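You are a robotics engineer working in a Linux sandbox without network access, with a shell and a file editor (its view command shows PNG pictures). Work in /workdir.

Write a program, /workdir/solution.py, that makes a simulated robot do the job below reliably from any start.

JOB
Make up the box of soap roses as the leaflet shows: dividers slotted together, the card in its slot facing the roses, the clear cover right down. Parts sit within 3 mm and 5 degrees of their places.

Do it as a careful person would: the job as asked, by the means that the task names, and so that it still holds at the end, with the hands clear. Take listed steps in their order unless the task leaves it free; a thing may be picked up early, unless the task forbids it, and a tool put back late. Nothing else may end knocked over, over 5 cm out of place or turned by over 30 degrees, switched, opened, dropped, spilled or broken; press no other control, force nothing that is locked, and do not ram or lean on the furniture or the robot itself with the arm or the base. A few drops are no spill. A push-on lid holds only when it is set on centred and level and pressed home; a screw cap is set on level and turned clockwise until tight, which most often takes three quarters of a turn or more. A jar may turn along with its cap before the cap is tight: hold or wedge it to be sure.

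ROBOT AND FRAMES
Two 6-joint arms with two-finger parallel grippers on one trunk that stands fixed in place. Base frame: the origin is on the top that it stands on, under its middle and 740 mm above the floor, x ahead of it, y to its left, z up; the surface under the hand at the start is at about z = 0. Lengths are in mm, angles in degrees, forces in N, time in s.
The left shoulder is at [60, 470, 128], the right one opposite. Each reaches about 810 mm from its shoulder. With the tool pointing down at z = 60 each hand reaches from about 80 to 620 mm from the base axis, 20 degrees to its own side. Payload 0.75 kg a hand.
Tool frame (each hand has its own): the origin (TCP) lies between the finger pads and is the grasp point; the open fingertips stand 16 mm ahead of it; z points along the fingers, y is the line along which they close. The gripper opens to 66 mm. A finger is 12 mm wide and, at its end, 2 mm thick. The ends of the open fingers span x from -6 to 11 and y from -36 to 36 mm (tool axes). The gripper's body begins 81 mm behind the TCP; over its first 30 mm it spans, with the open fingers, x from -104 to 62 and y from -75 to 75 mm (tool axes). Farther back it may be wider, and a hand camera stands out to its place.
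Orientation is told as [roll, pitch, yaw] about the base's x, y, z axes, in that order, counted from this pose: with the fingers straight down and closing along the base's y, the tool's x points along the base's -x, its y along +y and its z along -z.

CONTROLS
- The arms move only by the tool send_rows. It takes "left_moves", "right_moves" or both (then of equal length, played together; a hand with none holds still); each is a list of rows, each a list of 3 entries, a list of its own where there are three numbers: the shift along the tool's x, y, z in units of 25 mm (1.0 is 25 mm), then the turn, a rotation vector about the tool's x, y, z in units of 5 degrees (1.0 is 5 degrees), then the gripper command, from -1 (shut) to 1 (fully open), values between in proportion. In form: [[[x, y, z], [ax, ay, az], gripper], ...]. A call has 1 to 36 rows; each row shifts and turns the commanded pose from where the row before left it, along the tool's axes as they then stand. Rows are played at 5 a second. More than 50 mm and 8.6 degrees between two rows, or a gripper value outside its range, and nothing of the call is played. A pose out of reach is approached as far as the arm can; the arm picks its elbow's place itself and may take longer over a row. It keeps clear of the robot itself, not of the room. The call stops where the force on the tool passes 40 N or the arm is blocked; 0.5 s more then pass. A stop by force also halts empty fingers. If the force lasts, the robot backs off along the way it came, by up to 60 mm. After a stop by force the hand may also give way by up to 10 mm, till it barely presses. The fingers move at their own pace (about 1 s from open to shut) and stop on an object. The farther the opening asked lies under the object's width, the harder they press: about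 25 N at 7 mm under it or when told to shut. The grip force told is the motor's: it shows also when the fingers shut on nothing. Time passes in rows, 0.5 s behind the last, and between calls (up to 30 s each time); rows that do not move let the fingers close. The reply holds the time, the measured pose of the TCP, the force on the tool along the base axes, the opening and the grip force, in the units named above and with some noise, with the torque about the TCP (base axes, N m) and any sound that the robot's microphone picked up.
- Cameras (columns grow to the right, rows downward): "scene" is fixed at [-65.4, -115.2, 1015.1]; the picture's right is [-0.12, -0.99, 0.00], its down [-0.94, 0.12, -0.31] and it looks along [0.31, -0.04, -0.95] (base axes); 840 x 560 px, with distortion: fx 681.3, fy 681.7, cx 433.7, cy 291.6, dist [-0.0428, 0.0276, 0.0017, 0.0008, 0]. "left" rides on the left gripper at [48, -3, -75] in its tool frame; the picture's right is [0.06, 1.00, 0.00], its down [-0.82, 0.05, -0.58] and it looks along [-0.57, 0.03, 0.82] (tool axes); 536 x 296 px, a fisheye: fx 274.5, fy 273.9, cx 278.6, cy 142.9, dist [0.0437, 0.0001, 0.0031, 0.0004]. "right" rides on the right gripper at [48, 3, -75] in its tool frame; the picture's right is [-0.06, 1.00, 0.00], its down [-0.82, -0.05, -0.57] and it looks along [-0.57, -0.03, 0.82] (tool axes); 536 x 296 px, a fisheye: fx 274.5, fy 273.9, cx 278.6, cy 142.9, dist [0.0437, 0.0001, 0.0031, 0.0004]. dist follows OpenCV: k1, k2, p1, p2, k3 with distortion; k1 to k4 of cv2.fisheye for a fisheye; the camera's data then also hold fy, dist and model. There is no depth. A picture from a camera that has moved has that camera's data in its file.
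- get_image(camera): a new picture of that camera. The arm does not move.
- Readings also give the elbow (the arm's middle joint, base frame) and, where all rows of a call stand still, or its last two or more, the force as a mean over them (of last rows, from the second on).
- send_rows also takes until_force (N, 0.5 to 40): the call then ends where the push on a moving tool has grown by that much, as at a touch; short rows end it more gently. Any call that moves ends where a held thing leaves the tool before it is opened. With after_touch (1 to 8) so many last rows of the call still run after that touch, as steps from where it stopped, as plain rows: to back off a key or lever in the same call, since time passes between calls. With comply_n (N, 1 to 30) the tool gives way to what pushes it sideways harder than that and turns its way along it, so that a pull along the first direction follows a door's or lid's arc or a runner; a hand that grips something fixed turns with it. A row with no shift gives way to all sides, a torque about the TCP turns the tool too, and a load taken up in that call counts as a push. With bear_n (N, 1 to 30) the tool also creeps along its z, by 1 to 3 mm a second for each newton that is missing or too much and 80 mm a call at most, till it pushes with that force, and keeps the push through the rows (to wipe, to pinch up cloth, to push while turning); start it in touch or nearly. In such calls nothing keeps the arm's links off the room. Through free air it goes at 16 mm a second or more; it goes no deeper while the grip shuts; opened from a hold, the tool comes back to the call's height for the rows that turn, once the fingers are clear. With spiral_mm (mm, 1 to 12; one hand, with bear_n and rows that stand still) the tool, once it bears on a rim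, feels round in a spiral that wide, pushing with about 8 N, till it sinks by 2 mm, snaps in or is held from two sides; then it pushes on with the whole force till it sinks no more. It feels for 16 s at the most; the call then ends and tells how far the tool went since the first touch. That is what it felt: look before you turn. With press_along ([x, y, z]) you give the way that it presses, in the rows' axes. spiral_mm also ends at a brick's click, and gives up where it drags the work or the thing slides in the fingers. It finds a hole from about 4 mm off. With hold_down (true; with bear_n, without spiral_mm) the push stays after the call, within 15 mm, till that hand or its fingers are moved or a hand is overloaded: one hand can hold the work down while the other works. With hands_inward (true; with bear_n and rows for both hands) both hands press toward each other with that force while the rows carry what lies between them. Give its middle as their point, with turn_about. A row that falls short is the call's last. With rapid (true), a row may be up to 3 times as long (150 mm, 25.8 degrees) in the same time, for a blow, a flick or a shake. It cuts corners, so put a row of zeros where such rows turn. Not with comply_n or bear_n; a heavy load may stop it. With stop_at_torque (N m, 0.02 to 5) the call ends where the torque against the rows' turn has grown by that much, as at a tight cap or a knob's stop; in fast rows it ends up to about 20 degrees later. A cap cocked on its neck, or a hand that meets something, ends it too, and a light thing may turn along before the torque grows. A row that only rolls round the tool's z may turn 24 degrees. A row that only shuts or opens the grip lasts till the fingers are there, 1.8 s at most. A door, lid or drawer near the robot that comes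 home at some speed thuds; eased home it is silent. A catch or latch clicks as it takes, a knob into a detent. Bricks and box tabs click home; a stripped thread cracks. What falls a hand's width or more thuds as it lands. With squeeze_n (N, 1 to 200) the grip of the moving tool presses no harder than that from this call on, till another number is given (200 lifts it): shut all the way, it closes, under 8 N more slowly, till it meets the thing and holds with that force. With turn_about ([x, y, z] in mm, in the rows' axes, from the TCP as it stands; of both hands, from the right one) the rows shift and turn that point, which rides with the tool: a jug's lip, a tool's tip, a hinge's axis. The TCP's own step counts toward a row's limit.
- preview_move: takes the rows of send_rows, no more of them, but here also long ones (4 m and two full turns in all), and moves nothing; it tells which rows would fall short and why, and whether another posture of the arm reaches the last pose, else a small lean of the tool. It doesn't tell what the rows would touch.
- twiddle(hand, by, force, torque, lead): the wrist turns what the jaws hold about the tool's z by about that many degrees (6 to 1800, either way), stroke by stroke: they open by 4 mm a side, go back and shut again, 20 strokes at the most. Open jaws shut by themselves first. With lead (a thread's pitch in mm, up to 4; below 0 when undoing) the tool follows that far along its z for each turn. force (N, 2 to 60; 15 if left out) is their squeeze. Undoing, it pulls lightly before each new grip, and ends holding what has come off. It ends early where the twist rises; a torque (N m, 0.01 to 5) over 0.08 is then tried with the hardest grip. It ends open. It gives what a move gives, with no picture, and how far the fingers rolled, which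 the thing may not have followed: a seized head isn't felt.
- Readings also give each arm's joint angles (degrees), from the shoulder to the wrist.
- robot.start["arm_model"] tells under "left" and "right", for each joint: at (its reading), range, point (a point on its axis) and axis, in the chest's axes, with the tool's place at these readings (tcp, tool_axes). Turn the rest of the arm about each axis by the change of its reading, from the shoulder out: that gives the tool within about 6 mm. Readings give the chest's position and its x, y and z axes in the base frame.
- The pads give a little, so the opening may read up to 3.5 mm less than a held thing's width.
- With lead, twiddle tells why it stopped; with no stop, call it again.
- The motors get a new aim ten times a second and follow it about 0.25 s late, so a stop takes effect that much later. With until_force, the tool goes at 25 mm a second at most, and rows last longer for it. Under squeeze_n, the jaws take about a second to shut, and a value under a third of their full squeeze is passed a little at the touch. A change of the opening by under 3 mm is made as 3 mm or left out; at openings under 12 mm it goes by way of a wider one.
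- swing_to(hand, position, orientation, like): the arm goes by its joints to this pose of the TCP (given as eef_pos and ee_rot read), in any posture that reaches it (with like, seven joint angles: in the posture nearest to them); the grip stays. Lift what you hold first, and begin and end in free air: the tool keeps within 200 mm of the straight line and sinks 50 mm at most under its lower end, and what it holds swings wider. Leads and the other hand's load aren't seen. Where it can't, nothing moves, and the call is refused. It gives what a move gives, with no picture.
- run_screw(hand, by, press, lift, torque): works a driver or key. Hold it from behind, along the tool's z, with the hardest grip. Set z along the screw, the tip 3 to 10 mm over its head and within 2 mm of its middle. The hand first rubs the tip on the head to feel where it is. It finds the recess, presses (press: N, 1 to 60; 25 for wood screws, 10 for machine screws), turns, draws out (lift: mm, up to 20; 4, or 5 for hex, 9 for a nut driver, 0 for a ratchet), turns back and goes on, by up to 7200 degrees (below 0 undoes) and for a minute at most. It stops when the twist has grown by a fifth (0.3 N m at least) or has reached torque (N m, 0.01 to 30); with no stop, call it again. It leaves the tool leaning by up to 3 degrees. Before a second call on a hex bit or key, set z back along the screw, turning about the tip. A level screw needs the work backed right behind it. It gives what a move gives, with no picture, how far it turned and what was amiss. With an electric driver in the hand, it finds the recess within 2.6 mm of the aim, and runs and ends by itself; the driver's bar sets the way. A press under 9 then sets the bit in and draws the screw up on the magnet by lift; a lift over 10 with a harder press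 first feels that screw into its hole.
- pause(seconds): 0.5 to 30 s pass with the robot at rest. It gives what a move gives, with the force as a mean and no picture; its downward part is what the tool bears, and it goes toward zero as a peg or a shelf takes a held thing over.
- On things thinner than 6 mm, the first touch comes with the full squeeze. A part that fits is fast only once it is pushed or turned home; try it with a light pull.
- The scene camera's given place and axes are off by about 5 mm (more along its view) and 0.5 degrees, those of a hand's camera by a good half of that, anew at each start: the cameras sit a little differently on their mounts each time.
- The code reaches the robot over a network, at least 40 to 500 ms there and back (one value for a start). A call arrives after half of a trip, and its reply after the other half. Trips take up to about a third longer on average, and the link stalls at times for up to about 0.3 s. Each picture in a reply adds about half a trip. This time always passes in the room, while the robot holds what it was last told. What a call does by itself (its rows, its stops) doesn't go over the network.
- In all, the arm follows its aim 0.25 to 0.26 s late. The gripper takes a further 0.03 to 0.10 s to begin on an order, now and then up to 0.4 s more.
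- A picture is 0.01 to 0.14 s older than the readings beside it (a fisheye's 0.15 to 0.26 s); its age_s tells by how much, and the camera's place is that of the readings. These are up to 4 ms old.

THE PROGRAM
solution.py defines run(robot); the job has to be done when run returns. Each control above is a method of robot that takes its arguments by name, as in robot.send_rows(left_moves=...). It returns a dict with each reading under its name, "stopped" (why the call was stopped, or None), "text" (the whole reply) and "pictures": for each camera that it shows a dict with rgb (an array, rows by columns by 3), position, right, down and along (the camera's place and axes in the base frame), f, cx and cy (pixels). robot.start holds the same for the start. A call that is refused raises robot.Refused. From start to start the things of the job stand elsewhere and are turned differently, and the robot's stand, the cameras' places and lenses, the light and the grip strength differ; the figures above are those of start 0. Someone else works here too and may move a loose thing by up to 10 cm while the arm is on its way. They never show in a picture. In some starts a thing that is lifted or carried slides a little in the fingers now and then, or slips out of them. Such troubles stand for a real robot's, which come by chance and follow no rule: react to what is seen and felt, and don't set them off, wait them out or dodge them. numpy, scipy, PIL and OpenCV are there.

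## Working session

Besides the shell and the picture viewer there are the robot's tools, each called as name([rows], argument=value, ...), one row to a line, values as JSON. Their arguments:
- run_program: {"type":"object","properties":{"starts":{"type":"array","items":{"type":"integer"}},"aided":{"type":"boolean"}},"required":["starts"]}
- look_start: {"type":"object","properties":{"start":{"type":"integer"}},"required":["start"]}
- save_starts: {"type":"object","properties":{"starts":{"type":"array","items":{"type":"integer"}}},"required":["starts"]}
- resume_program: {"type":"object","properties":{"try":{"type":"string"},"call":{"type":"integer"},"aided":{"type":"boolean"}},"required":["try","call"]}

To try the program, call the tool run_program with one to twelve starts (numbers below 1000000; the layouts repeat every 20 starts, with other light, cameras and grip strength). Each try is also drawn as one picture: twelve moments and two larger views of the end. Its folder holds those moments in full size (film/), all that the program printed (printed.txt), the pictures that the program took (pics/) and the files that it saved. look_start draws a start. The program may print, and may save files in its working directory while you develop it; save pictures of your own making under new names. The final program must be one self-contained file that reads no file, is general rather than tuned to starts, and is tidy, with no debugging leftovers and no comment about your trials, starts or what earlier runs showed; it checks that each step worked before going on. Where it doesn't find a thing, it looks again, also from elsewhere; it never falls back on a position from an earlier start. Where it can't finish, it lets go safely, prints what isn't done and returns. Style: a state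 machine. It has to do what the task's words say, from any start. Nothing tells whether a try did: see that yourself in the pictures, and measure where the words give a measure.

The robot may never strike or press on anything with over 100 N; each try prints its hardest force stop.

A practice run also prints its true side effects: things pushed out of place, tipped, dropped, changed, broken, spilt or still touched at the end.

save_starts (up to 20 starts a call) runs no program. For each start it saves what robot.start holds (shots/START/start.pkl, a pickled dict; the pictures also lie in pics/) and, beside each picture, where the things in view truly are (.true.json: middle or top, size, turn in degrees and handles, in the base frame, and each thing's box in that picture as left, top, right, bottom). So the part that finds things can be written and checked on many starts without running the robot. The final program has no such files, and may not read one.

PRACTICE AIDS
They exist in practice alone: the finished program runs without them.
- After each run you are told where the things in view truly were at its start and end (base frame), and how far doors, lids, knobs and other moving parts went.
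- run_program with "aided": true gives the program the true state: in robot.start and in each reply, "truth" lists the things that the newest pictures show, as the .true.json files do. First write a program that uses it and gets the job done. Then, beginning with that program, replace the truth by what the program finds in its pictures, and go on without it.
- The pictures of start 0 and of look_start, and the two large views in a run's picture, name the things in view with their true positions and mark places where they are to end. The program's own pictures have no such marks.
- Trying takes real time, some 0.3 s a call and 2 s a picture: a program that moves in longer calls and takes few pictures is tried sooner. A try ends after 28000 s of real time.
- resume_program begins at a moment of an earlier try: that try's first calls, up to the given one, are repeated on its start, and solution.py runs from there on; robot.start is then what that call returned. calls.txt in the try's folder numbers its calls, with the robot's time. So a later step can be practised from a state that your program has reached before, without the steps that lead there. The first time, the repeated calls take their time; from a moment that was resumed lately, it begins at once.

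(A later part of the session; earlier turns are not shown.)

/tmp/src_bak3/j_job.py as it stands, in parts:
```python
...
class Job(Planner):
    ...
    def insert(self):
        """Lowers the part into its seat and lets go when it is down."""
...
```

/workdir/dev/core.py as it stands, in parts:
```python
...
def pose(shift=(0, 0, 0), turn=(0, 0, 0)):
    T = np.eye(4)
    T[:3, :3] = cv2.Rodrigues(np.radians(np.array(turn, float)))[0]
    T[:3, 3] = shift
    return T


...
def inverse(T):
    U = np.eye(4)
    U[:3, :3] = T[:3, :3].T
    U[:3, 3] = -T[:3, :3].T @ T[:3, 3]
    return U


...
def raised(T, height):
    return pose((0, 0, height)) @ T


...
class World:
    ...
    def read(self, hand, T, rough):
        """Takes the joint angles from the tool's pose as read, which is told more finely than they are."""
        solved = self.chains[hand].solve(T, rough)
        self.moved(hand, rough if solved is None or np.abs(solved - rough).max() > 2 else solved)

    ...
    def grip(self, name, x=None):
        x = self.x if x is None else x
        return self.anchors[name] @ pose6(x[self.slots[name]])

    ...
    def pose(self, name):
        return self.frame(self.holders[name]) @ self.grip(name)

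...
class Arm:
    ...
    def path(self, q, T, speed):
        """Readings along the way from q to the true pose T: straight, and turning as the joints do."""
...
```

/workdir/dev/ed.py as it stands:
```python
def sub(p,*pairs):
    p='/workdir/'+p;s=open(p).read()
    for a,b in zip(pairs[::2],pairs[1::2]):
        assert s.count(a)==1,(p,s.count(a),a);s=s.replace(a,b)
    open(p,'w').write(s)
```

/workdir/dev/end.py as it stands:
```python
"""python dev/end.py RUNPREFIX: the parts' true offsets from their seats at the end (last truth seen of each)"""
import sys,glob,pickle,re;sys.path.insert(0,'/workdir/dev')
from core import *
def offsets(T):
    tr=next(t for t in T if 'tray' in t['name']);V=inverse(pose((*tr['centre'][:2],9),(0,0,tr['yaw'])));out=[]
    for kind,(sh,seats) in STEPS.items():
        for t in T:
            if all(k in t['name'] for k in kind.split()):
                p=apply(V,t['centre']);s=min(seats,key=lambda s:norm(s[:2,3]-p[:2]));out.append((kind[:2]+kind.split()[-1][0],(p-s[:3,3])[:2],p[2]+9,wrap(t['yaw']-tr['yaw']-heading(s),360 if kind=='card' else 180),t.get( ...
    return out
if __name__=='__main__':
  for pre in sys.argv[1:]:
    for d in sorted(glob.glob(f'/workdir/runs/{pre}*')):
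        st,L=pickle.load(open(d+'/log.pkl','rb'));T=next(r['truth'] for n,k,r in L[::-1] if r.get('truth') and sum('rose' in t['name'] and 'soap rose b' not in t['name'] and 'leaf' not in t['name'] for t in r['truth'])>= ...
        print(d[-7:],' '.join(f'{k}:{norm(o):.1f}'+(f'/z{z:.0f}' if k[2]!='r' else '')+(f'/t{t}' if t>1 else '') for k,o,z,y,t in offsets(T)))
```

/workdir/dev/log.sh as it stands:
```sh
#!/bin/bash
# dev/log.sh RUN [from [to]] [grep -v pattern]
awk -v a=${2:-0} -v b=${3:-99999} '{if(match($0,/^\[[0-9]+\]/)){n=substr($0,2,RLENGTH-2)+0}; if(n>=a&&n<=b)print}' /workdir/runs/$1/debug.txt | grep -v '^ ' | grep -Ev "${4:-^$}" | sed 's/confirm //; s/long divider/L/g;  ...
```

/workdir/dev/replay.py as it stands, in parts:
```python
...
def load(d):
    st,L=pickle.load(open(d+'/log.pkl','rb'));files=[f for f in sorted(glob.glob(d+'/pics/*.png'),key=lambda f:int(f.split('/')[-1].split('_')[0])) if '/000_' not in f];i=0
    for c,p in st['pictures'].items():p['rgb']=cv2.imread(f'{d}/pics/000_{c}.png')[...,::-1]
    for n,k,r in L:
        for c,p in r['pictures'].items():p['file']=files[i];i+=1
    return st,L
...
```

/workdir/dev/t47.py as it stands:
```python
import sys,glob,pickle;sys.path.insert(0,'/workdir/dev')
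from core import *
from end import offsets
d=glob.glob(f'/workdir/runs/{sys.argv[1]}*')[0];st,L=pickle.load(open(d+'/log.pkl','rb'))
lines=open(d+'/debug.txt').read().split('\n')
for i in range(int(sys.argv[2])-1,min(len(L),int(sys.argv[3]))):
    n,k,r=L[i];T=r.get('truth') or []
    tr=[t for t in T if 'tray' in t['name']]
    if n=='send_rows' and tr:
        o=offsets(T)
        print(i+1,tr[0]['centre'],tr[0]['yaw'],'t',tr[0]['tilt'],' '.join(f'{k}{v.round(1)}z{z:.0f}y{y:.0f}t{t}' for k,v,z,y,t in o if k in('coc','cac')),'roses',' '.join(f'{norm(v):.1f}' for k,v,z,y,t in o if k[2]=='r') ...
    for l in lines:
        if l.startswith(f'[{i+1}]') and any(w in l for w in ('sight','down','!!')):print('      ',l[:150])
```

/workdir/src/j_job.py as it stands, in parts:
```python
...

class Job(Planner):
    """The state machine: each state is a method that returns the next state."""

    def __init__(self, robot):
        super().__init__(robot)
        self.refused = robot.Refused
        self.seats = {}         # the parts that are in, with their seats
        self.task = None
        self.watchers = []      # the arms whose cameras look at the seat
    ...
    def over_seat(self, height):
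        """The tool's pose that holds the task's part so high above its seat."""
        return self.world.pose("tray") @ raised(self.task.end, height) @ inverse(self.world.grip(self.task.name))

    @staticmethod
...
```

```bash
cd /workdir && cat src/b_models.py
```

```text
# ---------------------------------------------------------------- the things and their shapes

class Shape:
    """Boxes that make up a thing, and sample points on the edges that may show as its outline."""
    roughness = 0.0

    def __init__(self, colour):
        self.colour = colour
        self.boxes, self.colours = np.empty((0, 6)), np.empty(0, "U6")
        self.points, self.tangents, self.tints = np.empty((0, 3)), np.empty((0, 3)), np.empty(0, "U6")

    def box(self, a, b, colour=None):
        self.boxes = np.vstack([self.boxes, np.r_[np.minimum(a, b), np.maximum(a, b)]])
        self.colours = np.append(self.colours, colour or self.colour)

    def edge(self, a, b, step=4.0, colour=None):
        a, b = np.array(a, float), np.array(b, float)
        count = max(1, round(norm(b - a) / step))
        shares = (np.arange(count) + 0.5) / count
        self.points = np.vstack([self.points, a + shares[:, None] * (b - a)])
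        self.tangents = np.vstack([self.tangents, np.tile(unit(b - a), (count, 1))])
        self.tints = np.append(self.tints, [colour or self.colour] * count)

    def ring(self, x, front, back, z, step=4.0, colour=None):
        corners = [(-x, front, z), (x, front, z), (x, back, z), (-x, back, z)]
        for a, b in zip(corners, corners[1:] + corners[:1]):
            self.edge(a, b, step, colour)

    def samples(self, eye):
        return self.points, self.tangents, self.tints

    def refine(self, points):
        """Where sample points truly lie."""
        return points

    def hit(self, eye, rays, through="clear"):
        """For each ray, the distance to the first box that it meets, and that box's colour."""
        solid = self.colours != through
        boxes, colours = self.boxes[solid], self.colours[solid]
        with np.errstate(divide="ignore", invalid="ignore"):
            a, b = (boxes[:, :3] - eye) / rays[:, None], (boxes[:, 3:] - eye) / rays[:, None]
        enter, leave = np.minimum(a, b).max(2), np.maximum(a, b).min(2)
        enter[(enter > leave) | (enter < 0)] = np.inf
        return enter.min(1), colours[enter.argmin(1)]

    def distance(self, points):
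        """How far each point is from the thing; below 0 inside it."""
        out = np.maximum(self.boxes[:, :3] - points[:, None], points[:, None] - self.boxes[:, 3:])
        return (norm(np.maximum(out, 0)) + np.minimum(out.max(2), 0)).min(1)

    def underside(self):
        low, high = self.boxes[:, :3].min(0), self.boxes[:, 3:].max(0)
        return lattice(np.linspace(low[0], high[0], 9), np.linspace(low[1], high[1], 5), [low[2]])


class Rose:
    """A rose's petals show as a ball, which is flat on top and flares a little under that."""
    middle, radius, roughness = np.array([0.0, 0.0, 27.0]), 23.1, 1.6
    rises = (-0.6, -0.3, -0.1, 0.1, 0.35, 0.5, 0.7, 0.8, 0.9)
    bulges = {"pink": (0.3, -0.6, -0.1, 0.5, 1.2, 0.3, -1.2, -2.3, -3.8),
              "purple": (0.1, -0.8, -0.9, -0.3, 0.4, -0.3, -1.2, -2.2, -4.0)}

    def __init__(self, colour):
        self.colour = colour

    def refine(self, points):
        outward = unit(points - self.middle)
        return points + outward * np.interp(outward[:, 2:], self.rises, self.bulges[self.colour])

    def samples(self, eye):
        sight = self.middle - eye
        sine = min(self.radius / norm(sight), 0.99)
        outward = circle(1, 0, 60) @ np.linalg.svd(sight[None])[2][[1, 2, 0]]
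        points = self.middle + self.radius * (np.sqrt(1 - sine ** 2) * outward - sine * unit(sight))
        return points, np.cross(unit(sight), outward), np.full(len(points), self.colour)

    def hit(self, eye, rays):
        sight = self.middle - eye
        along = rays @ sight
        inside = self.radius ** 2 - sight @ sight + along ** 2
        distance = np.where((inside > -1e-6) & (along > 0), along - np.sqrt(np.abs(inside)), np.inf)
        return distance, np.full(len(rays), self.colour)

    def distance(self, points):
        return norm(points - (0, 0, 24)) - self.radius

    def underside(self):
        return circle(18, 0)


# The board's axes: from the middle of the long divider's clips, x along them, y towards the leaflet.
BOARD_TOP, BOARD_LOW, BOARD_HIGH = 9.0, np.array([-330, -240]), np.array([330, 30])
LEAFLET_FOOT, LEAFLET_SLOPE = 47.0, 0.36
TALLEST = 105.0

# The tray's axes: x along its length, y towards the card's pocket, z up from its foot.
INNER, FRONT, BACK, MIDDLE, POCKET = 94.0, -66.0, 60.0, -3.0, 64.0
FLOOR, LEDGE, RIM, PITCH = 10.5, 10.0, 36.0, 63.0
COVER_TOP = 68.8


def tray_shape():
    s = Shape("black")
    s.box((-INNER, FRONT, 1), (INNER, BACK, FLOOR), "cream")
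    s.box((-102, -74, 0), (102, 74, LEDGE))
    for x, y, height in ((95.7, 67.8, RIM), (97.0, 69.1, RIM - 4)):
        s.ring(x, -y, y, height)
        for side, face in ((-1, FRONT), (1, BACK)):
            s.box((-x, face, 0), (x, side * y, height))
            s.box((side * INNER, -y, 0), (side * x, y, height))
    for corner in itertools.product((-x, x), (-y, y)):
        s.edge((*corner, LEDGE + 2), (*corner, RIM - 5))
    for height in (FLOOR, RIM):
        s.ring(INNER, FRONT, BACK, height)
    for height in (0, LEDGE):
        s.ring(102, -74, 74, height, 6.0)
    guides = [((side * INNER, MIDDLE, 0), (-side, 0, 0)) for side in (-1, 1)]
    guides += [((side * PITCH / 2, y, 0), (0, way, 0)) for side in (-1, 1) for y, way in ((FRONT, 1), (BACK, -1))]
    for foot, inward in guides:
        out, across = np.array(inward) * 4.0, np.cross(inward, (0, 0, 1))
        low, high = np.array([0, 0, FLOOR]), np.array([0, 0, RIM - 8])
        for side in (-1, 1):
            a, b = foot + across * side * 1.5, foot + across * side * 4.8
            s.box(a + low, b + out + high + (0, 0, 3))
            s.edge(a + out + low, b + out + low)
            for p in (a, b):
                s.edge(p + low + out * 0.3, p + out + low, 2.0)
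                s.edge(p + out + low, p + out + high, 3.0)
    return s


def plate_shape(colour, length, thickness, height, notches=()):
    """An upright plate along x, with its foot at z = 0; notches are (x, z0, z1)."""
    s = Shape(colour)
    s.length, s.height = length, height
    x, y = length / 2, thickness / 2
    cuts = [-x] + [n[0] + side * 1.4 for n in notches for side in (-1, 1)] + [x]
    for i, (x0, x1) in enumerate(zip(cuts, cuts[1:])):
        if i % 2:
            _, z0, z1 = notches[i // 2]
            s.box((x0, -y, 0 if z0 else z1), (x1, y, z0 if z0 else height))
            for xe, ye in itertools.product((x0, x1), (-y, y)):
                s.edge((xe, ye, z0 + 3), (xe, ye, z1 - 4), 3.0)
            continue
        s.box((x0, -y, 0), (x1, y, height))
        for ye, z in itertools.product((-y, y), (0, height)):
            s.edge((x0 + 3, ye, z), (x1 - 3, ye, z), 3.0)
    for xe in (-x, x):
        for ye in (-y, y):
            s.edge((xe, ye, 3), (xe, ye, height - 1), 2.0)
        s.edge((xe, -0.3, height), (xe, 0.3, height), 0.2)
    return s


def card_shape():
    """The card's outline is lost against the leaflet, but the red dot on its face is not."""
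    s = plate_shape("white", 72, 1, 58)
    dot, outward = np.array([0, -0.55, 23]), circle(1, 0, 48)[:, [0, 2, 1]]
    for corner in 5.7 * outward[1:12]:
        s.box(dot - corner, dot + corner + (0, 0.05, 0), "red")
    for a, b in zip(outward, np.roll(outward, 1, 0)):
        s.edge(dot + 5.5 * a, dot + 5.5 * b, colour="red")
    return s


def cover_shape():
    """The clear cover shows by its ribbon, which runs over the top and down both ends, and by its gilt rim."""
    s = Shape("red")
    x, y, top, band, s.length = 100.15, 5.9, COVER_TOP, (-0.4, 4.4), 200
    s.box((-100, -72, 0), (100, 72, top), "clear")
    s.box((-x, -y, top - 0.2), (x, y, top))
    s.box((-37, -17, top), (37, 17, 87), "other")
    for z in band:
        s.ring(100.1, -72.1, 72.1, z, 7.0, "gold")
    for end in (-1, 1):
        s.box((end * 100.1, -72.1, band[0]), (end * 100, 72.1, band[1]), "gold")
        s.box((-100.1, end * 72.1, band[0]), (100.1, end * 72, band[1]), "gold")
        s.box((end * x, -y, 0), (end * (x - 0.2), y, top))
        s.edge((end * x, 2 - y, top), (end * x, y - 2, top), 1.5)
        for side in (-y, y):
            s.edge((end * 39, side, top), (end * (x - 2), side, top), 2.5)
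            s.edge((end * x, side, 4), (end * x, side, top - 2), 3.0)
    return s


def cells(*places):
    return [pose((column * PITCH, MIDDLE + row * 32, FLOOR)) for column, row in places]


# The leaflet's steps: each kind of part, its shape, and its seats in the tray's frame.
STEPS = {
    "long divider": (plate_shape("gold", 187, 2, 28, [(side * PITCH / 2, 14, 28) for side in (-1, 1)]),
                     [pose((0, MIDDLE, FLOOR))]),
    "short divider": (plate_shape("gold", 125, 2, 28, [(0, 0, 14)]),
                      [pose((side * PITCH / 2, MIDDLE, FLOOR), (0, 0, 90)) for side in (-1, 1)]),
    "card": (card_shape(), [pose((0, POCKET, FLOOR))]),
    "pink rose": (Rose("pink"), cells((-1, 1), (1, 1), (0, -1))),
    "purple rose": (Rose("purple"), cells((0, 1), (-1, -1), (1, -1))),
    "cover": (cover_shape(), [pose((0, 0, LEDGE))]),
}
KIND = {f"{kind} {i + 1}" if len(seats) > 1 else kind: kind
        for kind, (_, seats) in STEPS.items() for i in range(len(seats))}
SHAPES = {"tray": tray_shape(), **{name: STEPS[kind][0] for name, kind in KIND.items()}}


# ---------------------------------------------------------------- the hand's shape

FINGER_TIP = np.array([2.6, 0.0, 16.0])
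FULL_OPENING = 66.0

# Convex pieces of one finger, with y counted from its inner face.
FINGER_PIECES = (
    [(7.7, 0, 16), (-2.5, 0, 16), (7.7, 1.7, 16), (-2.5, 1.7, 16),
     (17, 4.5, -30.6), (-19.3, 4.7, -30.6), (17, 21.6, -30.6), (-19.3, 21.6, -30.6)],
    [(-19.3, 4.7, -30.6), (-30, 7.7, -60), (-30, 30, -60), (5, 7.7, -62), (5, 30, -62), (10, 21, -30.6)],
    [(23.6, 6, -43), (23.6, 19.5, -43), (25, 23, -50), (24, 24.5, -57), (24, 7, -57), (17, 21.6, -31),
     (12, 26, -60), (12, 7, -60)],
    [(22, 7, -58), (22, 23, -58), (22, 27, -74), (22, 8, -74), (0, 27, -70), (0, 8, -70)])
FINGER_SKIN = np.vstack([np.linspace(FINGER_PIECES[0][:4], FINGER_PIECES[0][4:], 18).reshape(-1, 3),
                         *FINGER_PIECES[1:]])
BODY_SKIN = np.vstack([lattice(np.linspace(-110, 68, 9), np.linspace(-81, 81, 8), [-75]),
                       lattice([-110, 68], [-81, 0, 81], [-130]), lattice([48, 70], [-24, 0, 24], [-58])])


def hand_points(opening):
    finger = FINGER_SKIN + (0, opening / 2, 0)
    return np.vstack([finger, finger * (1, -1, 1), BODY_SKIN])


def hand_shape():
    """Boxes round a nearly shut hand, as it hides things from the other hand's camera."""
    s = Shape("other")
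    s.box((-7, -8, 4), (11, 8, 18))
    s.box((-13, -15, -12), (15, 15, 4))
    s.box((-30, -30, -81), (28, 30, -12))
    s.box((-104, -75, -200), (62, 75, -75))
    return s


HAND_SHAPE = hand_shape()


def finger_edges(opening):
    """Points on the fingers' straight outline edges, their tangents, and the way into the finger."""
    lines = (((5.6, 0.1, 16), (-0.4, 0.1, 16), 5, (0, 1, 0)),
             ((-4.3, 0.63, 10.7), (-25.2, 6.4, -47.3), 24, (0, 1, 0)),
             ((8.2, 2.85, 13.2), (15.2, 17.6, -21.3), 16, (-1, 0, 0)))
    points, tangents, inward = [], [], []
    for side, (a, b, count, into) in itertools.product((-1, 1), lines):
        mirror = np.array([1, side, 1])
        points.append((np.linspace(a, b, count) + (0, opening / 2, 0)) * mirror)
        tangents.append(np.tile(unit(np.subtract(b, a)) * mirror, (count, 1)))
        inward.append(np.tile(into * mirror, (count, 1)))
    return np.vstack(points), np.vstack(tangents), np.vstack(inward)
```

```bash
cd /workdir && cat > dev/t48.py <<'EOF'
import sys,glob,pickle;sys.path.insert(0,'/workdir/dev')
from core import *
from end import offsets
rows=[]
for pre in sys.argv[1:]:
  for d in sorted(glob.glob(f'/workdir/runs/{pre}*')):
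    try: st,L=pickle.load(open(d+'/log.pkl','rb'))
    except Exception: continue
    T=next(r['truth'] for n,k,r in L[::-1] if r.get('truth') and sum('rose' in t['name'] for t in r['truth'])>=6)
    o=offsets(T);c=[x for x in o if x[0]=='cac']
    lines=open(d+'/debug.txt').read().split('\n')
    b=[l for l in lines if 'misfit card' in l]
    s=[l for l in lines if 'sight card' in l]
    if c:rows.append((c[0][4],c[0][1][1],c[0][1][0],c[0][3],d[-11:],b[-1].split()[-1] if b else '',s[-1].split('card')[1].split('true')[0]))
for r in sorted(rows):print('t%d y%.1f x%.1f yaw%.0f'%r[:4],*r[4:])
EOF
python dev/t48.py 019 020 021 022
```

```text
t0 y-1.0 x-0.9 yaw0 020_start41 2.15  [-0.5 64.2 39.5] 0.1 r1.5 p-0.0 
t0 y-0.1 x1.2 yaw0 021_start61 2.88  [ 1.1 67.1 39.6] 0.4 r-1.6 p0.0 
t0 y0.0 x1.0 yaw0 021_start79 1.58  [-0.3 64.3 39.6] 0.1 r0.0 p0.0 
t0 y0.0 x1.0 yaw1 019_start19 2.11  [ 0.6 65.7 40. ] -0.0 r-0.9 p0.0 
t0 y0.0 x0.9 yaw1 020_start20 2.01  [ 0.5 65.3 39.4] -0.5 r-2.1 p-0.0 
t0 y0.0 x-0.9 yaw-1 020_start36 1.97  [-0.8 63.5 39.5] -0.4 r-3.0 p-0.0 
t0 y0.0 x0.2 yaw2 020_start33 1.19  [ 0.5 64.8 39.6] 0.6 r0.7 p-0.0 
t0 y0.1 x0.6 yaw1 019_start18 1.7  [ 0.3 65.5 39. ] -0.6 r-2.3 p-0.4 
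t0 y0.5 x-1.0 yaw1 020_start23 1.78  [-1.3 63.3 39.5] -0.1 r-2.9 p0.0 
t0 y0.5 x-0.0 yaw-1 020_start30 1.85  [ 0.5 63.8 39.6] 0.2 r-0.6 p-0.0 
t0 y0.5 x-0.0 yaw0 022_start90 1.73  [ 1.9 64.1 39.5] -0.3 r0.1 p-0.0 
t0 y0.5 x-0.5 yaw0 021_start62 2.21  [-0.7 64.4 39.5] -0.0 r-0.0 p-0.0 
t0 y0.6 x0.0 yaw0 022_start83 1.1  [ 0.6 64.9 39.7] -0.2 r-1.3 p-0.0 
t0 y0.8 x0.0 yaw0 020_start32 1.07  [ 1.2 64.4 39.6] -0.5 r0.3 p0.0 
t0 y0.9 x-0.9 yaw0 022_start88 2.08  [-1.  64.6 39.6] 0.8 r-0.7 p0.0 
t0 y0.9 x-0.9 yaw0 020_start28 1.51  [-0.6 65.  39.5] 0.0 r-2.5 p-0.0 
t0 y1.0 x1.1 yaw0 020_start27 2.12  [ 0.9 64.5 39.5] -0.1 r-1.4 p-0.0 
t0 y1.0 x1.3 yaw0 022_start87 1.11  [ 0.3 64.8 39.5] -0.3 r-1.1 p0.0 
t0 y1.0 x0.3 yaw0 022_start82 1.22  [-0.4 64.9 39.6] -0.1 r-1.0 p0.0 
t0 y1.0 x1.0 yaw0 020_start25 0.79  [-0.2 64.5 39.5] -0.1 r-0.4 p-0.0 
t0 y1.0 x2.0 yaw0 022_start85 2.34  [ 1.1 64.5 39.5] -0.1 r-0.3 p0.0 
t0 y1.2 x-0.5 yaw0 022_start75 2.44  [-1.6 62.2 39.6] -0.0 r2.4 p-0.0 
t0 y1.8 x2.5 yaw0 020_start37 1.72  [ 0.4 64.5 39.6] -0.1 r-2.3 p0.0 
t0 y5.0 x1.6 yaw0 021_start64 2.77  [ 0.6 66.9 39.5] 0.3 r-2.6 p0.0 
t2 y-1.0 x1.8 yaw0 019_start34 1.27  [ 1.3 63.9 39.6] 0.0 r2.8 p-0.0 
t3 y1.1 x-1.5 yaw0 022_start78 2.18  [-0.7 65.7 39.7] -0.2 r-3.7 p-0.0 
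t3 y1.1 x-0.5 yaw0 021_start71 1.2  [ 1.  64.1 39.5] -0.1 r0.3 p-0.0 
t3 y2.0 x-0.2 yaw1 022_start80 3.17  [ 1.1 64.  39.4] 0.3 r0.8 p0.0 
t3 y2.0 x-0.3 yaw0 021_start78 0.76  [-1.4 63.7 39.7] 0.4 r3.6 p-0.0 
t4 y-1.0 x1.2 yaw0 021_start69 2.49  [ 0.8 62.4 39.6] -0.3 r3.5 p0.0 
t4 y-0.9 x-1.8 yaw0 021_start76 2.44  [-0.7 61.1 39.5] -0.1 r1.2 p-0.0 
t4 y-0.7 x0.6 yaw0 021_start75 1.26  [-0.9 63.  39.5] 0.1 r2.8 p-0.0 
t4 y1.2 x-0.3 yaw0 022_start81 0.45  [ 0.4 63.7 39.5] -0.3 r-0.2 p0.0 
t4 y1.8 x-0.1 yaw0 020_start54 0.75  [ 0.6 63.7 39.6] 0.2 r0.1 p-0.0 
t4 y2.0 x0.0 yaw0 022_start66 0.44  [-0.3 64.  39.5] 0.2 r0.3 p-0.0 
t4 y2.0 x1.5 yaw0 022_start64 2.47  [ 1.1 65.4 39.4] -0.4 r-2.8 p-0.0 
t4 y2.2 x-1.0 yaw0 021_start54 2.5  [-0.7 66.5 39.6] -0.6 r-2.8 p-0.0 
t4 y2.6 x-0.8 yaw0 021_start74 2.85  [-0.3 67.1 39.7] -0.2 r-2.6 p-0.0 
t90 y42.0 x1.1 yaw0 021_start66   [-13.8  71.8  94.6] -5.0 r5.5 p-5.2 
```

```bash
cd /workdir && grep -H '!!' runs/019_*/debug.txt runs/020_*/debug.txt runs/021_*/debug.txt | sed 's/runs.//; s/.debug.txt//' | cut -c1-120; python dev/t47.py 022_start83 180 192; bash dev/log.sh 022_start78 440 462 | cut -c1-160
```

```text
019_start19:[151] !! the short divider 2 is not where it should be
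019_start34:[355] !! the pink rose 1 is not where it should be
020_start20:[365] !! the purple rose 3 is not where it should be
020_start23:[275] !! the pink rose 2 is not where it should be
020_start28:[96] !! the short divider 1 has caught on an edge
020_start30:[327] !! the purple rose 3 is not where it should be
020_start32:[52] !! the long divider has caught on an edge
020_start33:[111] !! the short divider 2 is not where it should be
020_start36:[128] !! the short divider 1 has caught on an edge
020_start36:[400] !! the tray is not where it should be
020_start36:[428] !! the cover is not where it should be
020_start36:[445] !! the cover is not where it should be
020_start36:[460] !! the cover is not where it should be
020_start41:[480] !! the cover is not where it should be
020_start54:[457] !! the right hand is held up on its way down
020_start54:[471] !! the right hand is held up on its way down
020_start54:[485] !! the right hand is held up on its way down
020_start54:[505] !! the cover has caught on an edge
020_start54:[519] !! the cover has caught on an edge
020_start54:[540] !! the cover has caught on an edge
020_start54:[556] !! the cover has caught on an edge
021_start54:[197] !! the right hand is held up on its way down
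021_start54:[210] !! the right hand is held up on its way down
021_start54:[226] !! the right hand is held up on its way down
021_start54:[239] !! the right hand is held up on its way down
021_start54:[550] !! the right arm stopped on its way: stopped in row 6 (right hand): the held thing left the tool; the 
021_start66:[120] !! the short divider 2 is not where it should be
021_start66:[209] !! the card is not where it should be
021_start66:[217] !! the card is not where it should be
021_start66:[241] !! the card is not where it should be
021_start66:[247] !! the card is not where it should be
021_start66:[253] !! the card is not where it should be
021_start66:[259] !! the card is not where it should be
021_start66:[265] !! the card is not where it should be
021_start69:[174] !! the right hand is held up on its way down
021_start74:[117] !! the short divider 1 is not where it should be
021_start75:[450] !! the cover is not where it should be
021_start75:[470] !! the cover is not where it should be
021_start75:[490] !! the cover is not where it should be
021_start76:[206] !! the pink rose 2 is not where it should be
021_start76:[444] !! the tray is not where it should be
021_start78:[172] !! the right hand is held up on its way down
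021_start78:[187] !! the card has caught on an edge
021_start78:[281] !! the pink rose 1 is not where it should be
021_start78:[545] !! the cover has caught on an edge
021_start79:[397] !! the purple rose 1 is not where it should be
180 [280.0, -36.0, 27.0] -98.0 t 0 cac[ 1.1 -0.2]z79y0t1 coc[254.1  -4.7]z52y-4t0 roses 122.9 245.1 259.5 160.8 235.4 258.0
181 [280.0, -36.0, 27.0] -98.0 t 0 cac[0.9 1.8]z79y0t1 coc[254.1  -4.7]z52y-4t0 roses 122.9 245.1 259.5 160.8 235.4 258.0
182 [280.0, -36.0, 27.0] -98.0 t 0 cac[-0.1  1.6]z79y0t1 coc[254.1  -4.7]z52y-4t0 roses 122.9 245.1 259.5 160.8 235.4 258.0
183 [280.0, -36.0, 27.0] -98.0 t 0 cac[-0.1  1.6]z79y0t1 coc[254.1  -4.7]z52y-4t0 roses 122.9 245.1 259.5 160.8 235.4 258.0
       [185] sight card [ 0.3 64.7 70.8] -0.3 r0.1 p0.1 true [-0.1 65.6 71. ] 0 t1 tray [275.6 -39.7 -98.3]
186 [280.0, -36.0, 27.0] -98.0 t 0 cac[1.  0.8]z77y0t1 coc[254.1  -4.7]z52y-4t0 roses 122.9 245.1 259.5 160.8 235.4 258.0
       [186] down 28.5 [-0.3 -0.3  0.1]
187 [280.0, -36.0, 27.0] -98.0 t 0 cac[1.  0.8]z74y0t1 coc[254.1  -4.7]z52y-4t0 roses 122.9 245.1 259.5 160.8 235.4 258.0
       [187] down 23.5 [-0.3 -0.4  2. ]
188 [280.0, -36.0, 27.0] -98.0 t 0 cac[-0.1  1.6]z72y0t1 coc[254.1  -4.7]z52y-4t0 roses 122.9 245.1 259.5 160.8 235.4 258.0
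       [188] down 18.6 [ 0.4 -0.2  4.9]
189 [281.0, -36.0, 27.0] -98.0 t 0 cac[-0.1  1.6]z69y0t1 coc[254.3  -5.7]z52y-4t0 roses 123.5 245.3 258.9 160.7 235.1 257.5
       [189] down 13.7 [0.5 0.5 6.3]
       [190] sight card [-0.2 63.7 60.6] 0.1 r0.3 p-0.4 true [-0.1 65.6 60. ] 0 t1 tray [276.3 -39.7 -98.4]
       [190] !! the card has caught on an edge
191 [281.0, -36.0, 27.0] -98.0 t 0 cac[0.9 1.8]z97y0t1 coc[254.3  -5.7]z52y-4t0 roses 123.5 245.3 258.9 160.7 235.1 257.5
192 [281.0, -36.0, 27.0] -98.0 t 0 cac[0.9 1.8]z100y0t1 coc[254.3  -5.7]z52y-4t0 roses 123.5 245.3 258.9 160.7 235.1 257.5
[440] down 31 [0. 0.2 -1.4]
[440] == set_in
[441] down 22 [1.3 -0.8 0.5]
[442] down 13 [-0.6 -0.2 -1.4]
[443] down 5 [-0.8 0.7 0.8]
[448] down 0 [-0.2 0.7 -0.4]
[448] release V3 [62.3 -35.2 30.6] 45.4 r0.3 p0.3 true [62.9 -34.8 31. ] 26 t1
[451] == check
[453] tray True 130/139 49/51 81/88
[453] V3 True 60/60 30/30 30/30
[453] sight V3 [62.3 -35.2 31. ] 0.0 r-0.0 p-0.0 true [62.9 -34.8 30. ] 26 t0
[453] misfit V3 0.72
[453] == choose
[453] plan 4.68 V2 [0. 29.] right [0. 0. 22. 0. -12. 0.] True
[453] == pick
[455] V2 False 0/60 0/30 0/30
[455] V2 False 0/60 0/30 0/30 x4
[455] !! the V2 is not where it should be
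[455] == recover
[456] == get_ready
[456] == search
[460] tray True 82/90 35/40 48/50
[462] tray True 145/160 42/47 103/112
[462] search V2 1.0 [339.32 35.65 0.15] [81. -49.]
[462] == choose
[462] plan 4.75 V2 [0. 29.] right [0. 0. 22. 0. -12. 0.] True
[462] == pick
```

```bash
cd /workdir && cat src/f_arm.py src/g_bench.py
```

```text
# ---------------------------------------------------------------- moving an arm

DEAD_BAND = np.array([0.2, 0.6, 0.35, 0.15, 0.15, 0.25])
FAST, GENTLE, SLOW = 36.0, 12.0, 3.0     # mm a row at the most


class Arm:
    """Takes the true tool along given poses, making up for the joints' offsets and friction."""

    def __init__(self, robot, world, hand):
        self.robot, self.world, self.hand = robot, world, hand
        self.chain = world.chains[hand]
        self.aim = read_pose(robot.start, hand)
        self.way, self.lag, self.band = np.zeros(6), np.zeros(6), DEAD_BAND
        self.jaws = FULL_OPENING
        self.note(robot.start)

    def note(self, reply):
        """Takes in a reply's readings; an arm at rest creeps, so those of the other one too."""
        for hand in HANDS:
            self.world.read(hand, read_pose(reply, hand), np.array(reply[hand + "_joint angles"])[Chain.JOINTS])
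        self.opening = reply[self.hand + "_gripper_width"]

    @property
    def joints(self):
        return self.world.joints[self.hand]

    @property
    def tool(self):
        return self.world.tool(self.hand)

    def posture(self, T):
        """The readings for the true pose T, if the arm holds it with room to spare; else None."""
        q = self.world.readings_for(self.hand, T)
        if q is None or (q < self.chain.limits[:, 0] + 7).any() or (q > self.chain.limits[:, 1] - 7).any():
            return None
        return q if q[2] > 24 and q[4] > 12 and abs(q[3]) < 80 else None

    def path(self, q, T, speed):
        """Readings along the way from q to the true pose T: straight, and turning as the joints do."""
        end = self.posture(T)
        if end is None:
            raise OutOfReach(f"the {self.hand} hand cannot reach {np.rint(T[:3, 3])}")
        a, b = (self.chain.forward(k)[:3, 3] for k in (q, end))
        turning = np.abs(end - q)[3:].sum() + abs(end[0] - q[0])
        count = int(np.ceil(1.3 * max(norm(b - a) / speed, turning / min(7.0, speed / 2.5)) + 0.01))
        way = []
        for step in np.arange(1, count + 1) / count:
            share = step - 0.3 * np.sin(2 * np.pi * step) / (2 * np.pi)
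            mixed = q + share * (end - q)
            U = self.chain.forward(mixed)
            U[:3, 3] = a + share * (b - a)
            straight = self.chain.solve(U, mixed)
            way.append(mixed if straight is None else straight)
        return way

    def move(self, *poses, speed=FAST, rest=1, free=True, **options):
        """Moves through the poses; returns why the robot stopped on the way, or None."""
        way = [self.joints]
        for T in poses:
            way += self.path(way[-1], T, speed)
        aims = []
        for before, q in zip(way, way[1:]):
            self.way = np.clip(self.way + (q - before) / 0.12, -1, 1)
            aims.append(self.chain.forward(q + self.way * self.band + self.lag))
        stopped = self.play(aims + aims[-1:] * rest, **options)
        if free and not stopped:
            short = np.clip(way[-1] - self.joints, -2, 2)
            self.lag += 0.5 * np.abs(self.way) * short
            self.band = np.clip(self.band + 0.2 * self.way * short, 0.5 * DEAD_BAND, 2 * DEAD_BAND)
        return stopped

    def miss(self, T, point=FINGER_TIP):
        """How far a point of the tool is from where the pose T would have it, and the turn."""
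        return np.r_[apply(self.tool, point) - apply(T, point), difference(self.tool, T)[3:]]

    def settle(self, T, point=FINGER_TIP, within=0.7, tries=6):
        """Nudges the arm against its friction till a point of the tool stands where T would have it."""
        for _ in range(tries):
            miss = self.miss(T, point)
            if norm(miss[:2]) < within and abs(miss[2]) < 2 and norm(miss[3:]) < 0.7:
                break
            self.move(T, speed=SLOW)

    def play(self, aims, **options):
        rows = []
        for aim in aims:
            gap = difference(aim, self.aim)
            count = int(max(norm(gap[:3]) / 48, norm(gap[3:]) / 8.3)) + 1
            for left in range(count, 0, -1):
                step = between(self.aim, aim, 1 / left)
                shift, spin = np.split(twist(inverse(self.aim) @ step), 2)
                rows.append([(shift / 25).tolist(), (spin / 5).tolist(), 2 * self.jaws / FULL_OPENING - 1])
                self.aim = step
        for first in range(0, len(rows), 36):
            reply = self.robot.send_rows(**{self.hand + "_moves": rows[first:first + 36]}, **options)
            self.note(reply)
            if reply["stopped"]:
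                self.aim = self.chain.forward(self.joints + self.lag)
                self.way = np.zeros(6)
                return reply["stopped"]
        return None

    def set_jaws(self, opening, rows=2, **options):
        self.jaws = float(np.clip(opening, 0, FULL_OPENING))
        return self.play([self.aim] * rows, **options)

    def picture(self):
        data = self.robot.get_image(camera=self.hand)["pictures"][self.hand]
        self.world.read(self.hand, camera_pose(data) @ inverse(self.chain.mount), self.joints)
        picture = Picture(data, self.hand, self.joints, self.opening)
        self.world.register(picture)
        return picture


# ---------------------------------------------------------------- moving about the bench

PARKED = {"left": tool_pose((210, 340, 250), -20), "right": tool_pose((240, -430, 260), 20)}
SIGHT = 28.0        # the angle from the tool's axis at which the camera sees most between the fingers
ALL_ROUND = np.arange(0, 360, 30)
MARGIN = 22.0       # the gap to be kept round a travelling hand


class Bench:
    """Moves one arm at a time, clear of all that is known to stand on the bench."""

    def __init__(self, robot):
        self.world = World({hand: Chain(robot.start, hand) for hand in HANDS})
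        self.arms = {hand: Arm(robot, self.world, hand) for hand in HANDS}
        self.parked = set()
        self.unknown = TALLEST      # below this height there may be things that the filter does not hold
        self.board = pose((425, 0, BOARD_TOP), (0, 0, -90))     # a safe guess till it has been seen
        self.clips = []             # the poses and shapes of the plates that stood in the board's clips
        self.unrest = 0.0           # after a trouble, other views and grips than the handiest get their turn
        self.dice = np.random.default_rng(0)

    def before_leaflet(self, points):
        """How far the points are from where the leaflet may lean back behind the board."""
        return LEAFLET_FOOT + LEAFLET_SLOPE * points[:, 2] - apply(inverse(self.board), points)[:, 1]

    def on_board(self, points):
        """How far the points are inside the board's edge."""
        local = apply(inverse(self.board), points)[..., :2]
        return np.minimum(local - BOARD_LOW, BOARD_HIGH - local).min(-1)

    def held(self, hand):
        return next((name for name, holder in self.world.holders.items() if holder == hand), None)

    def open_if_empty(self, arm):
        """Has an empty hand open as it next moves, so that its camera sees between the fingers."""
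        if not self.held(arm.hand):
            arm.jaws = FULL_OPENING

    def gauge(self, arm, skip=(), load=True):
        """A function that gives the least gap round the hand for a pose of the tool and an opening."""
        world, held = self.world, self.held(arm.hand)
        solids = [(inverse(world.pose(name)), SHAPES[name]) for name in world.anchors
                  if name not in skip and name != held]
        solids += [(inverse(world.tool(hand)), HAND_SHAPE) for hand in HANDS if hand not in (arm.hand, *skip)]
        carried = apply(world.grip(held), SHAPES[held].underside()) if held and load else np.empty((0, 3))

        def gap(T, opening):
            points = apply(T, np.r_[hand_points(opening), carried])
            x, y, z = points.T
            gaps = [z - self.unknown, self.before_leaflet(points), np.hypot(x, y) - np.where(z < 90, 55, 32)]
            gaps += [shape.distance(apply(U, points)) for U, shape in solids if norm(apply(U, T[:3, 3])) < 380]
            return min(g.min() for g in gaps)
        return gap

    @staticmethod
    def strain(arm, T):
        """How awkward a pose is for the arm; infinite if it cannot hold it."""
        q = arm.posture(T)
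        if q is None:
            return np.inf
        return (np.maximum(0, [(55 - q[2]) / 14, (35 - q[4]) / 12, (abs(q[5]) - 145) / 12]) ** 2).sum()

    def take_turn(self, hand):
        """Parks the other arm, and gives the arm that is to move."""
        self.park(OTHER[hand])
        return self.arms[hand]

    def park(self, hand):
        if hand not in self.parked:
            self.travel(self.arms[hand], PARKED[hand], least=0)
            self.parked.add(hand)

    @staticmethod
    def above(arm, T, height, limit):
        """T brought up to the height and back to the limit in x, and in towards the shoulder if need be."""
        U = pose((min(0, limit - T[0, 3]), 0, max(0, height - T[2, 3]))) @ T
        inward = unit(arm.chain.shoulder[:2] - U[:2, 3])
        poses = (pose((*inward * back, 0)) @ U for back in range(0, 81, 10))
        return next((V for V in poses if arm.posture(V) is not None), None)

    def route(self, arm, T, least):
        """The lowest way up, across and down that leaves a margin all round, or else the least gap."""
        here, gap, opening = arm.tool, self.gauge(arm), max(arm.opening, arm.jaws)
        if norm(T[:2, 3] - here[:2, 3]) < 12 and norm(difference(T, here)[3:]) < 6:
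            return [T]
        routes = []
        for height, limit in itertools.product(range(90, 271, 30), (500, 370)):
            way = [self.above(arm, U, height, x) for U, x in ((here, 500), (here, limit), (T, limit), (T, 500))]
            if any(U is None for U in way):
                continue
            steps = [arm.posture(way[0])]
            for U in way[1:]:
                steps += arm.path(steps[-1], U, FAST)
            room = min(gap(self.world.tool(arm.hand, q=q), opening) for q in steps)
            if room > MARGIN:
                return way + [T]
            routes.append((room, way + [T]))
        room, way = max(routes, key=lambda route: route[0], default=(-1, None))
        if room < least:
            raise OutOfReach(f"the {arm.hand} hand has no free way to {np.rint(T[:3, 3])}")
        return way

    def travel(self, arm, T, least=5):
        way = self.route(arm, T, least)
        self.parked.discard(arm.hand)
        stopped = arm.move(*[U for U, V in zip(way, way[1:]) if norm(difference(U, V)) > 1], T)
        if stopped:
            raise Trouble(f"the {arm.hand} arm stopped on its way: {stopped}")

    def view_poses(self, arm, point, distance, slant, yaws, margin):
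        """Poses from which the camera sees the point at about that slant from the vertical, the handiest first."""
        gap, options = self.gauge(arm), []
        for farther in (0, 50, 110):
            sight = arm.chain.mount[:3, 3] + (distance + farther) * apply(turn(y=-SIGHT), (0, 0, 1))
            for yaw, extra in itertools.product(yaws, range(-12 * (slant > 30), max(25, 60 - slant), 12)):
                T = tool_pose(point, yaw, slant + extra - SIGHT) @ pose(-sight)
                swing = abs(wrap(heading(T) - heading(arm.tool)))
                cost = self.strain(arm, T) + abs(extra) / 8 + farther / 25 + swing / 120
                options.append((cost + self.unrest * self.dice.uniform(-1, 1), T))
            options.sort(key=lambda option: option[0])
            while options and options[0][0] < (np.inf if farther > 100 else 2 + farther / 25):
                _, T = options.pop(0)
                if gap(T, FULL_OPENING) > margin:
                    yield T

    def aim_camera(self, arm, point, distance, slant, yaws, margin=MARGIN):
        self.open_if_empty(arm)
        for T in itertools.islice(self.view_poses(arm, point, distance, slant, yaws, margin), 10):
            with contextlib.suppress(OutOfReach):
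                return self.travel(arm, T, least=8)
        raise OutOfReach(f"the {arm.hand} camera cannot get a view of {np.rint(point)}")
```

```bash
cd /workdir && rm -rf /tmp/src_bak7 && cp -r src /tmp/src_bak7 && python - <<'EOF'
import sys;sys.path.insert(0,'dev')
from ed import sub
sub('src/j_job.py','''class Job(Planner):''','''def cant(name, height):
    """The cover goes on with a back corner first, passed well outside the rim and then drawn against it."""
    if name != "cover":
        return np.eye(4)
    outward = np.interp(height, (9, 14, 28.5, 30), (0, -1.5, -1.5, 3))
    return pose((outward, outward, 0), np.interp(height, (18, 28), (0, 1)) * np.array([-3, 2.2, 0]))


class Job(Planner):''',
'''        return self.world.pose("tray") @ raised(self.task.end, height) @ inverse(self.world.grip(self.task.name))
''','''        T = cant(self.task.name, height) @ self.task.end
        T[:3, 3] = self.task.end[:3, 3] + cant(self.task.name, height)[:3, 3] + (0, 0, height)
        return self.world.pose("tray") @ T @ inverse(self.world.grip(self.task.name))
''')
EOF
sed -n 1,226p src/h_lookout.py
```

```text
# ---------------------------------------------------------------- finding and measuring the things

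SURVEY = [("right", tool_pose((230, -160, 240), 0, -15)), ("right", tool_pose((250, -340, 250), 0, -15)),
          ("right", tool_pose((300, -290, 260), -90, -15)), ("right", tool_pose((300, -130, 230), 70)),
          ("left", tool_pose((230, 130, 240), 0, -15)), ("left", tool_pose((330, 290, 240), -80, -10)),
          ("left", tool_pose((240, 0, 230), -20, -5)), ("left", tool_pose((230, 260, 250), 0, -15)),
          ("right", tool_pose((230, -460, 260), 0, -15)), ("right", tool_pose((300, -400, 250), 110, -15))]
LEAST_RATING = {"cover": 0.45, "card": 0.75}


def is_rose(name):
    return isinstance(SHAPES[name], Rose)


def doubt(name):
    """How far a part may be from where a search puts it: plates lean, the cover may tilt."""
    if is_rose(name):
        return np.r_[5, 5, 0.3, 0, 0, 0]
    return np.r_[5, 5, 3, 2.5, 2.5, 3] if name == "cover" else np.r_[5, 5, 0.2, 2.5, 0.1, 3]


def middle(name):
    return np.array([0, 0, {"tray": FLOOR, "cover": 55, "card": 30}.get(name, 20)])


def nearer_hand(point):
    return "left" if point[1] > 0 else "right"


class Lookout(Bench):
    """Searches for things with the hand cameras and keeps their poses up to date."""

    def __init__(self, robot):
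        super().__init__(robot)
        self.calibrated = set()

    def spot(self, name):
        return apply(self.world.pose(name), middle(name))

    def measure_mount(self, arm):
        """Finds how a camera sits on its hand, with the fingers lit from three sides; ends with the arm parked."""
        pictures = [arm.picture()]
        for T in (between(arm.tool, PARKED[arm.hand], 0.5) @ turn(z=70), PARKED[arm.hand]):
            self.travel(arm, T, least=0)
            pictures.append(arm.picture())
        self.parked.add(arm.hand)
        self.world.find_mount(pictures)
        say("mount", arm.hand, self.world.x[self.world.slots[arm.hand][12:18]])  #D

    def shoot(self, arm):
        picture = arm.picture()
        if self.world.sigma(arm.hand)[12:15].max() > 0.08 and arm.opening > FULL_OPENING - 2:
            self.world.fit(picture, None, 6)
        return picture

    def overview(self, hand, T):
        arm = self.take_turn(hand)
        self.open_if_empty(arm)
        self.travel(arm, T)
        return self.shoot(arm)

    def view(self, hand, point, distance, slant, yaws=ALL_ROUND):
        arm = self.take_turn(hand)
        self.aim_camera(arm, point, distance, slant, yaws)
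        return self.shoot(arm)

    def second_view(self, hand, point, distance, slant):
        """A view from another side than the one that the hand has now."""
        yaw = heading(self.arms[hand].tool @ DOWN)
        for turns in ((-110, -80, -50, 50, 80, 110), (-30, -15, 15, 30)):
            with contextlib.suppress(OutOfReach):
                return self.view(hand, point, distance, slant, yaw + np.array(turns))
        return self.view(hand, point, distance, slant)

    def confirm(self, pictures, name, slack=None, guess=None):
        """Fits a thing, which may have shifted by the slack or more, to pictures; tells whether it is there."""
        for scale in (0,) if slack is None else (1, 4):
            twin, fits = self.world.clone(), []
            if scale:
                twin.loosen(name, slack * scale)
            for picture in pictures:
                twin.loosen(picture.hand, np.full(6, 0.25 * (scale > 1)))
                fits.append(twin.fit(picture, name, 16 + 2 * scale, guess))
                say("", show=(twin, picture, [name]))  #D
            there = sum(fits, Fit()).there
            if name == "tray" and any(fit.there is False for fit in fits):
                there = False
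            say("confirm", name, there, sum(fits, Fit()), *[f"x{scale}"] * (scale > 1))  #D
            if there:
                self.world.adopt(twin)
                break
        for picture in pictures:
            self.world.register(picture)
        return there

    def tray_in(self, picture, near, half):
        self.world.register(picture)
        rating, guess = search_tray(picture, near, half, empty=not self.world.fixtures)
        say("tray search", rating, twist(guess)[[0, 1, 5]])  #D
        if "tray" in self.world.anchors and abs(wrap(heading(guess) - heading(self.world.pose("tray")))) > 90:
            guess = guess @ turn(z=180)
        return guess if rating > 0.6 else None

    def measure_tray(self, hand, near):
        """Looks for the tray round a place and tells its front from its back; says whether that worked."""
        first = self.view(hand, near, 320, 8)
        guess = self.tray_in(first, near, 210)
        if guess is None:
            return False
        second = self.second_view(hand, guess[:3, 3], 270, 12)
        twin = self.world.clone()
        guesses = [guess] if twin.fixtures else [guess, guess @ turn(z=180)]
        best, *others = twin.choose([first, second], "tray", guesses, STANDING * 40)
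        say("tray", best, "|", others, twist(twin.pose("tray"))[[0, 1, 5]], show=(twin, second, ["tray"]))  #D
        if not best.there or any(best.merit < other.merit + 0.05 for other in others):
            return False
        self.world.adopt(twin)
        self.calibrated.add(hand)
        return True

    def find_tray(self):
        """Searches for the tray with the free hands: where it last was, and then all over the bench."""
        hands = [hand for hand in HANDS if not self.held(hand)]
        if "tray" in self.world.anchors:
            near = self.spot("tray")
            for hand in sorted(hands, key=lambda hand: hand != nearer_hand(near)):
                with contextlib.suppress(OutOfReach):
                    if self.measure_tray(hand, near):
                        return
        for hand, T in SURVEY:
            guess = self.tray_in(self.overview(hand, T), (300, -130), 300) if hand in hands else None
            with contextlib.suppress(OutOfReach):
                if guess is not None and self.measure_tray(hand, guess[:3, 3]):
                    return
        raise Lost("tray")

    def calibrate(self, hand):
        """Has the arm's errors measured against the tray before the arm is first relied on."""
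        for slant in (10, 25):
            if hand in self.calibrated:
                return
            picture = self.view(hand, self.spot("tray"), 320, slant)
            guess = self.tray_in(picture, self.spot("tray"), 180)
            if guess is None or norm(guess[:2, 3] - self.spot("tray")[:2]) > 45:
                continue
            if self.confirm([picture], "tray", guess=guess):
                if self.confirm([self.second_view(hand, self.spot("tray"), 270, 20)], "tray", STANDING * 0.1):
                    self.calibrated.add(hand)
        if hand not in self.calibrated:
            raise Lost("tray")

    def missing(self):
        return [name for name in KIND if name not in self.world.anchors]

    def note_found(self, name, T):
        """Puts a part on what is under it: the tray, the board or the table."""
        local = inverse(self.world.pose("tray")) @ T
        if (np.abs(local[:2, 3]) < (INNER, POCKET + 5)).all():
            self.world.put(name, raised(local, FLOOR), doubt(name), "tray")
        else:
            beside = is_rose(name) and bool(self.clips) and self.on_board(T[:3, 3]) < 0
            self.world.put(name, raised(T, -BOARD_TOP * beside), doubt(name))

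    def recognise(self, pictures):
        """Puts the missing parts where these pictures show them; returns the weak matches."""
        world, hints = self.world, []
        for picture in pictures:
            world.register(picture)

        def vacant(places):
            points = np.c_[places, np.full(len(places), BOARD_TOP + 20)]
            free = (places[:, 0] > 70) & (self.before_leaflet(points) > -30) & (np.abs(places[:, 1]) < 700)
            for other in world.anchors:
                if SHAPES[other].colour in (STEPS[kind][0].colour, "red"):
                    free &= SHAPES[other].distance(apply(inverse(world.pose(other)), points)) > 15
            return free

        for kind in sorted(STEPS, key=lambda kind: kind != "cover"):
            names = [name for name in self.missing() if KIND[name] == kind]
            for name, (rating, T) in zip(names, PATTERNS[kind].search(pictures, vacant, len(names)) if names else []):
                say("search", name, rating, twist(T)[[0, 1, 5]], off_truth(name, T))  #D
                if rating > LEAST_RATING.get(kind, 0.7):
                    self.note_found(name, T)
                elif rating > 0.15:
                    hints.append((name, T))
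        return hints

    def close_up(self, hand, name, T, tried=()):
        """A picture of a part at T from the side on which it shows best, but not along the yaws tried."""
        distance, slant = (190, 10) if is_rose(name) else (320 if name == "cover" else 230, 35)
        front = heading(T) + np.r_[45:136:22.5]
        sides = [front] * (name == "card") + [np.r_[front, front + 180]] * (not is_rose(name))
        for yaws in sides + [ALL_ROUND]:
            fresh = [yaw for yaw in yaws if all(abs(wrap(yaw - other)) > 35 for other in tried)]
            with contextlib.suppress(OutOfReach):
                return self.view(hand, apply(T, middle(name)), distance, slant, fresh)
        raise OutOfReach(f"the {hand} camera cannot get a view of the {name}")

    def look_round(self, places):
        """Pictures of the places given and then of the whole bench, each with whether enough has been seen."""
        for place in places:
            with contextlib.suppress(OutOfReach):
                yield self.view(nearer_hand(place), place, 330, 10), False
                yield self.second_view(nearer_hand(place), place, 300, 25), True
        for count, (hand, T) in enumerate(SURVEY, 1):
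            self.calibrate(hand)
            yield self.overview(hand, T), count >= 6

    def survey(self, places=()):
        """Looks till all parts are found, and takes a closer look where one might be."""
        pictures, visited = [], []
        for picture, enough in self.look_round(places):
            pictures.append(picture)
            self.confirm([picture], "tray", STANDING * 0.1)
            for name, T in self.recognise(pictures) if enough else ():
                if name in self.missing() and all(norm(T[:3, 3] - other) > 30 for other in visited):
                    visited.append(T[:3, 3])
                    with contextlib.suppress(OutOfReach):
                        close = self.close_up(nearer_hand(T[:3, 3]), name, T)
                        pictures.append(close)
                        self.recognise([close])
            if not self.missing():
                return
        raise Trouble("not found: " + ", ".join(self.missing()))
```

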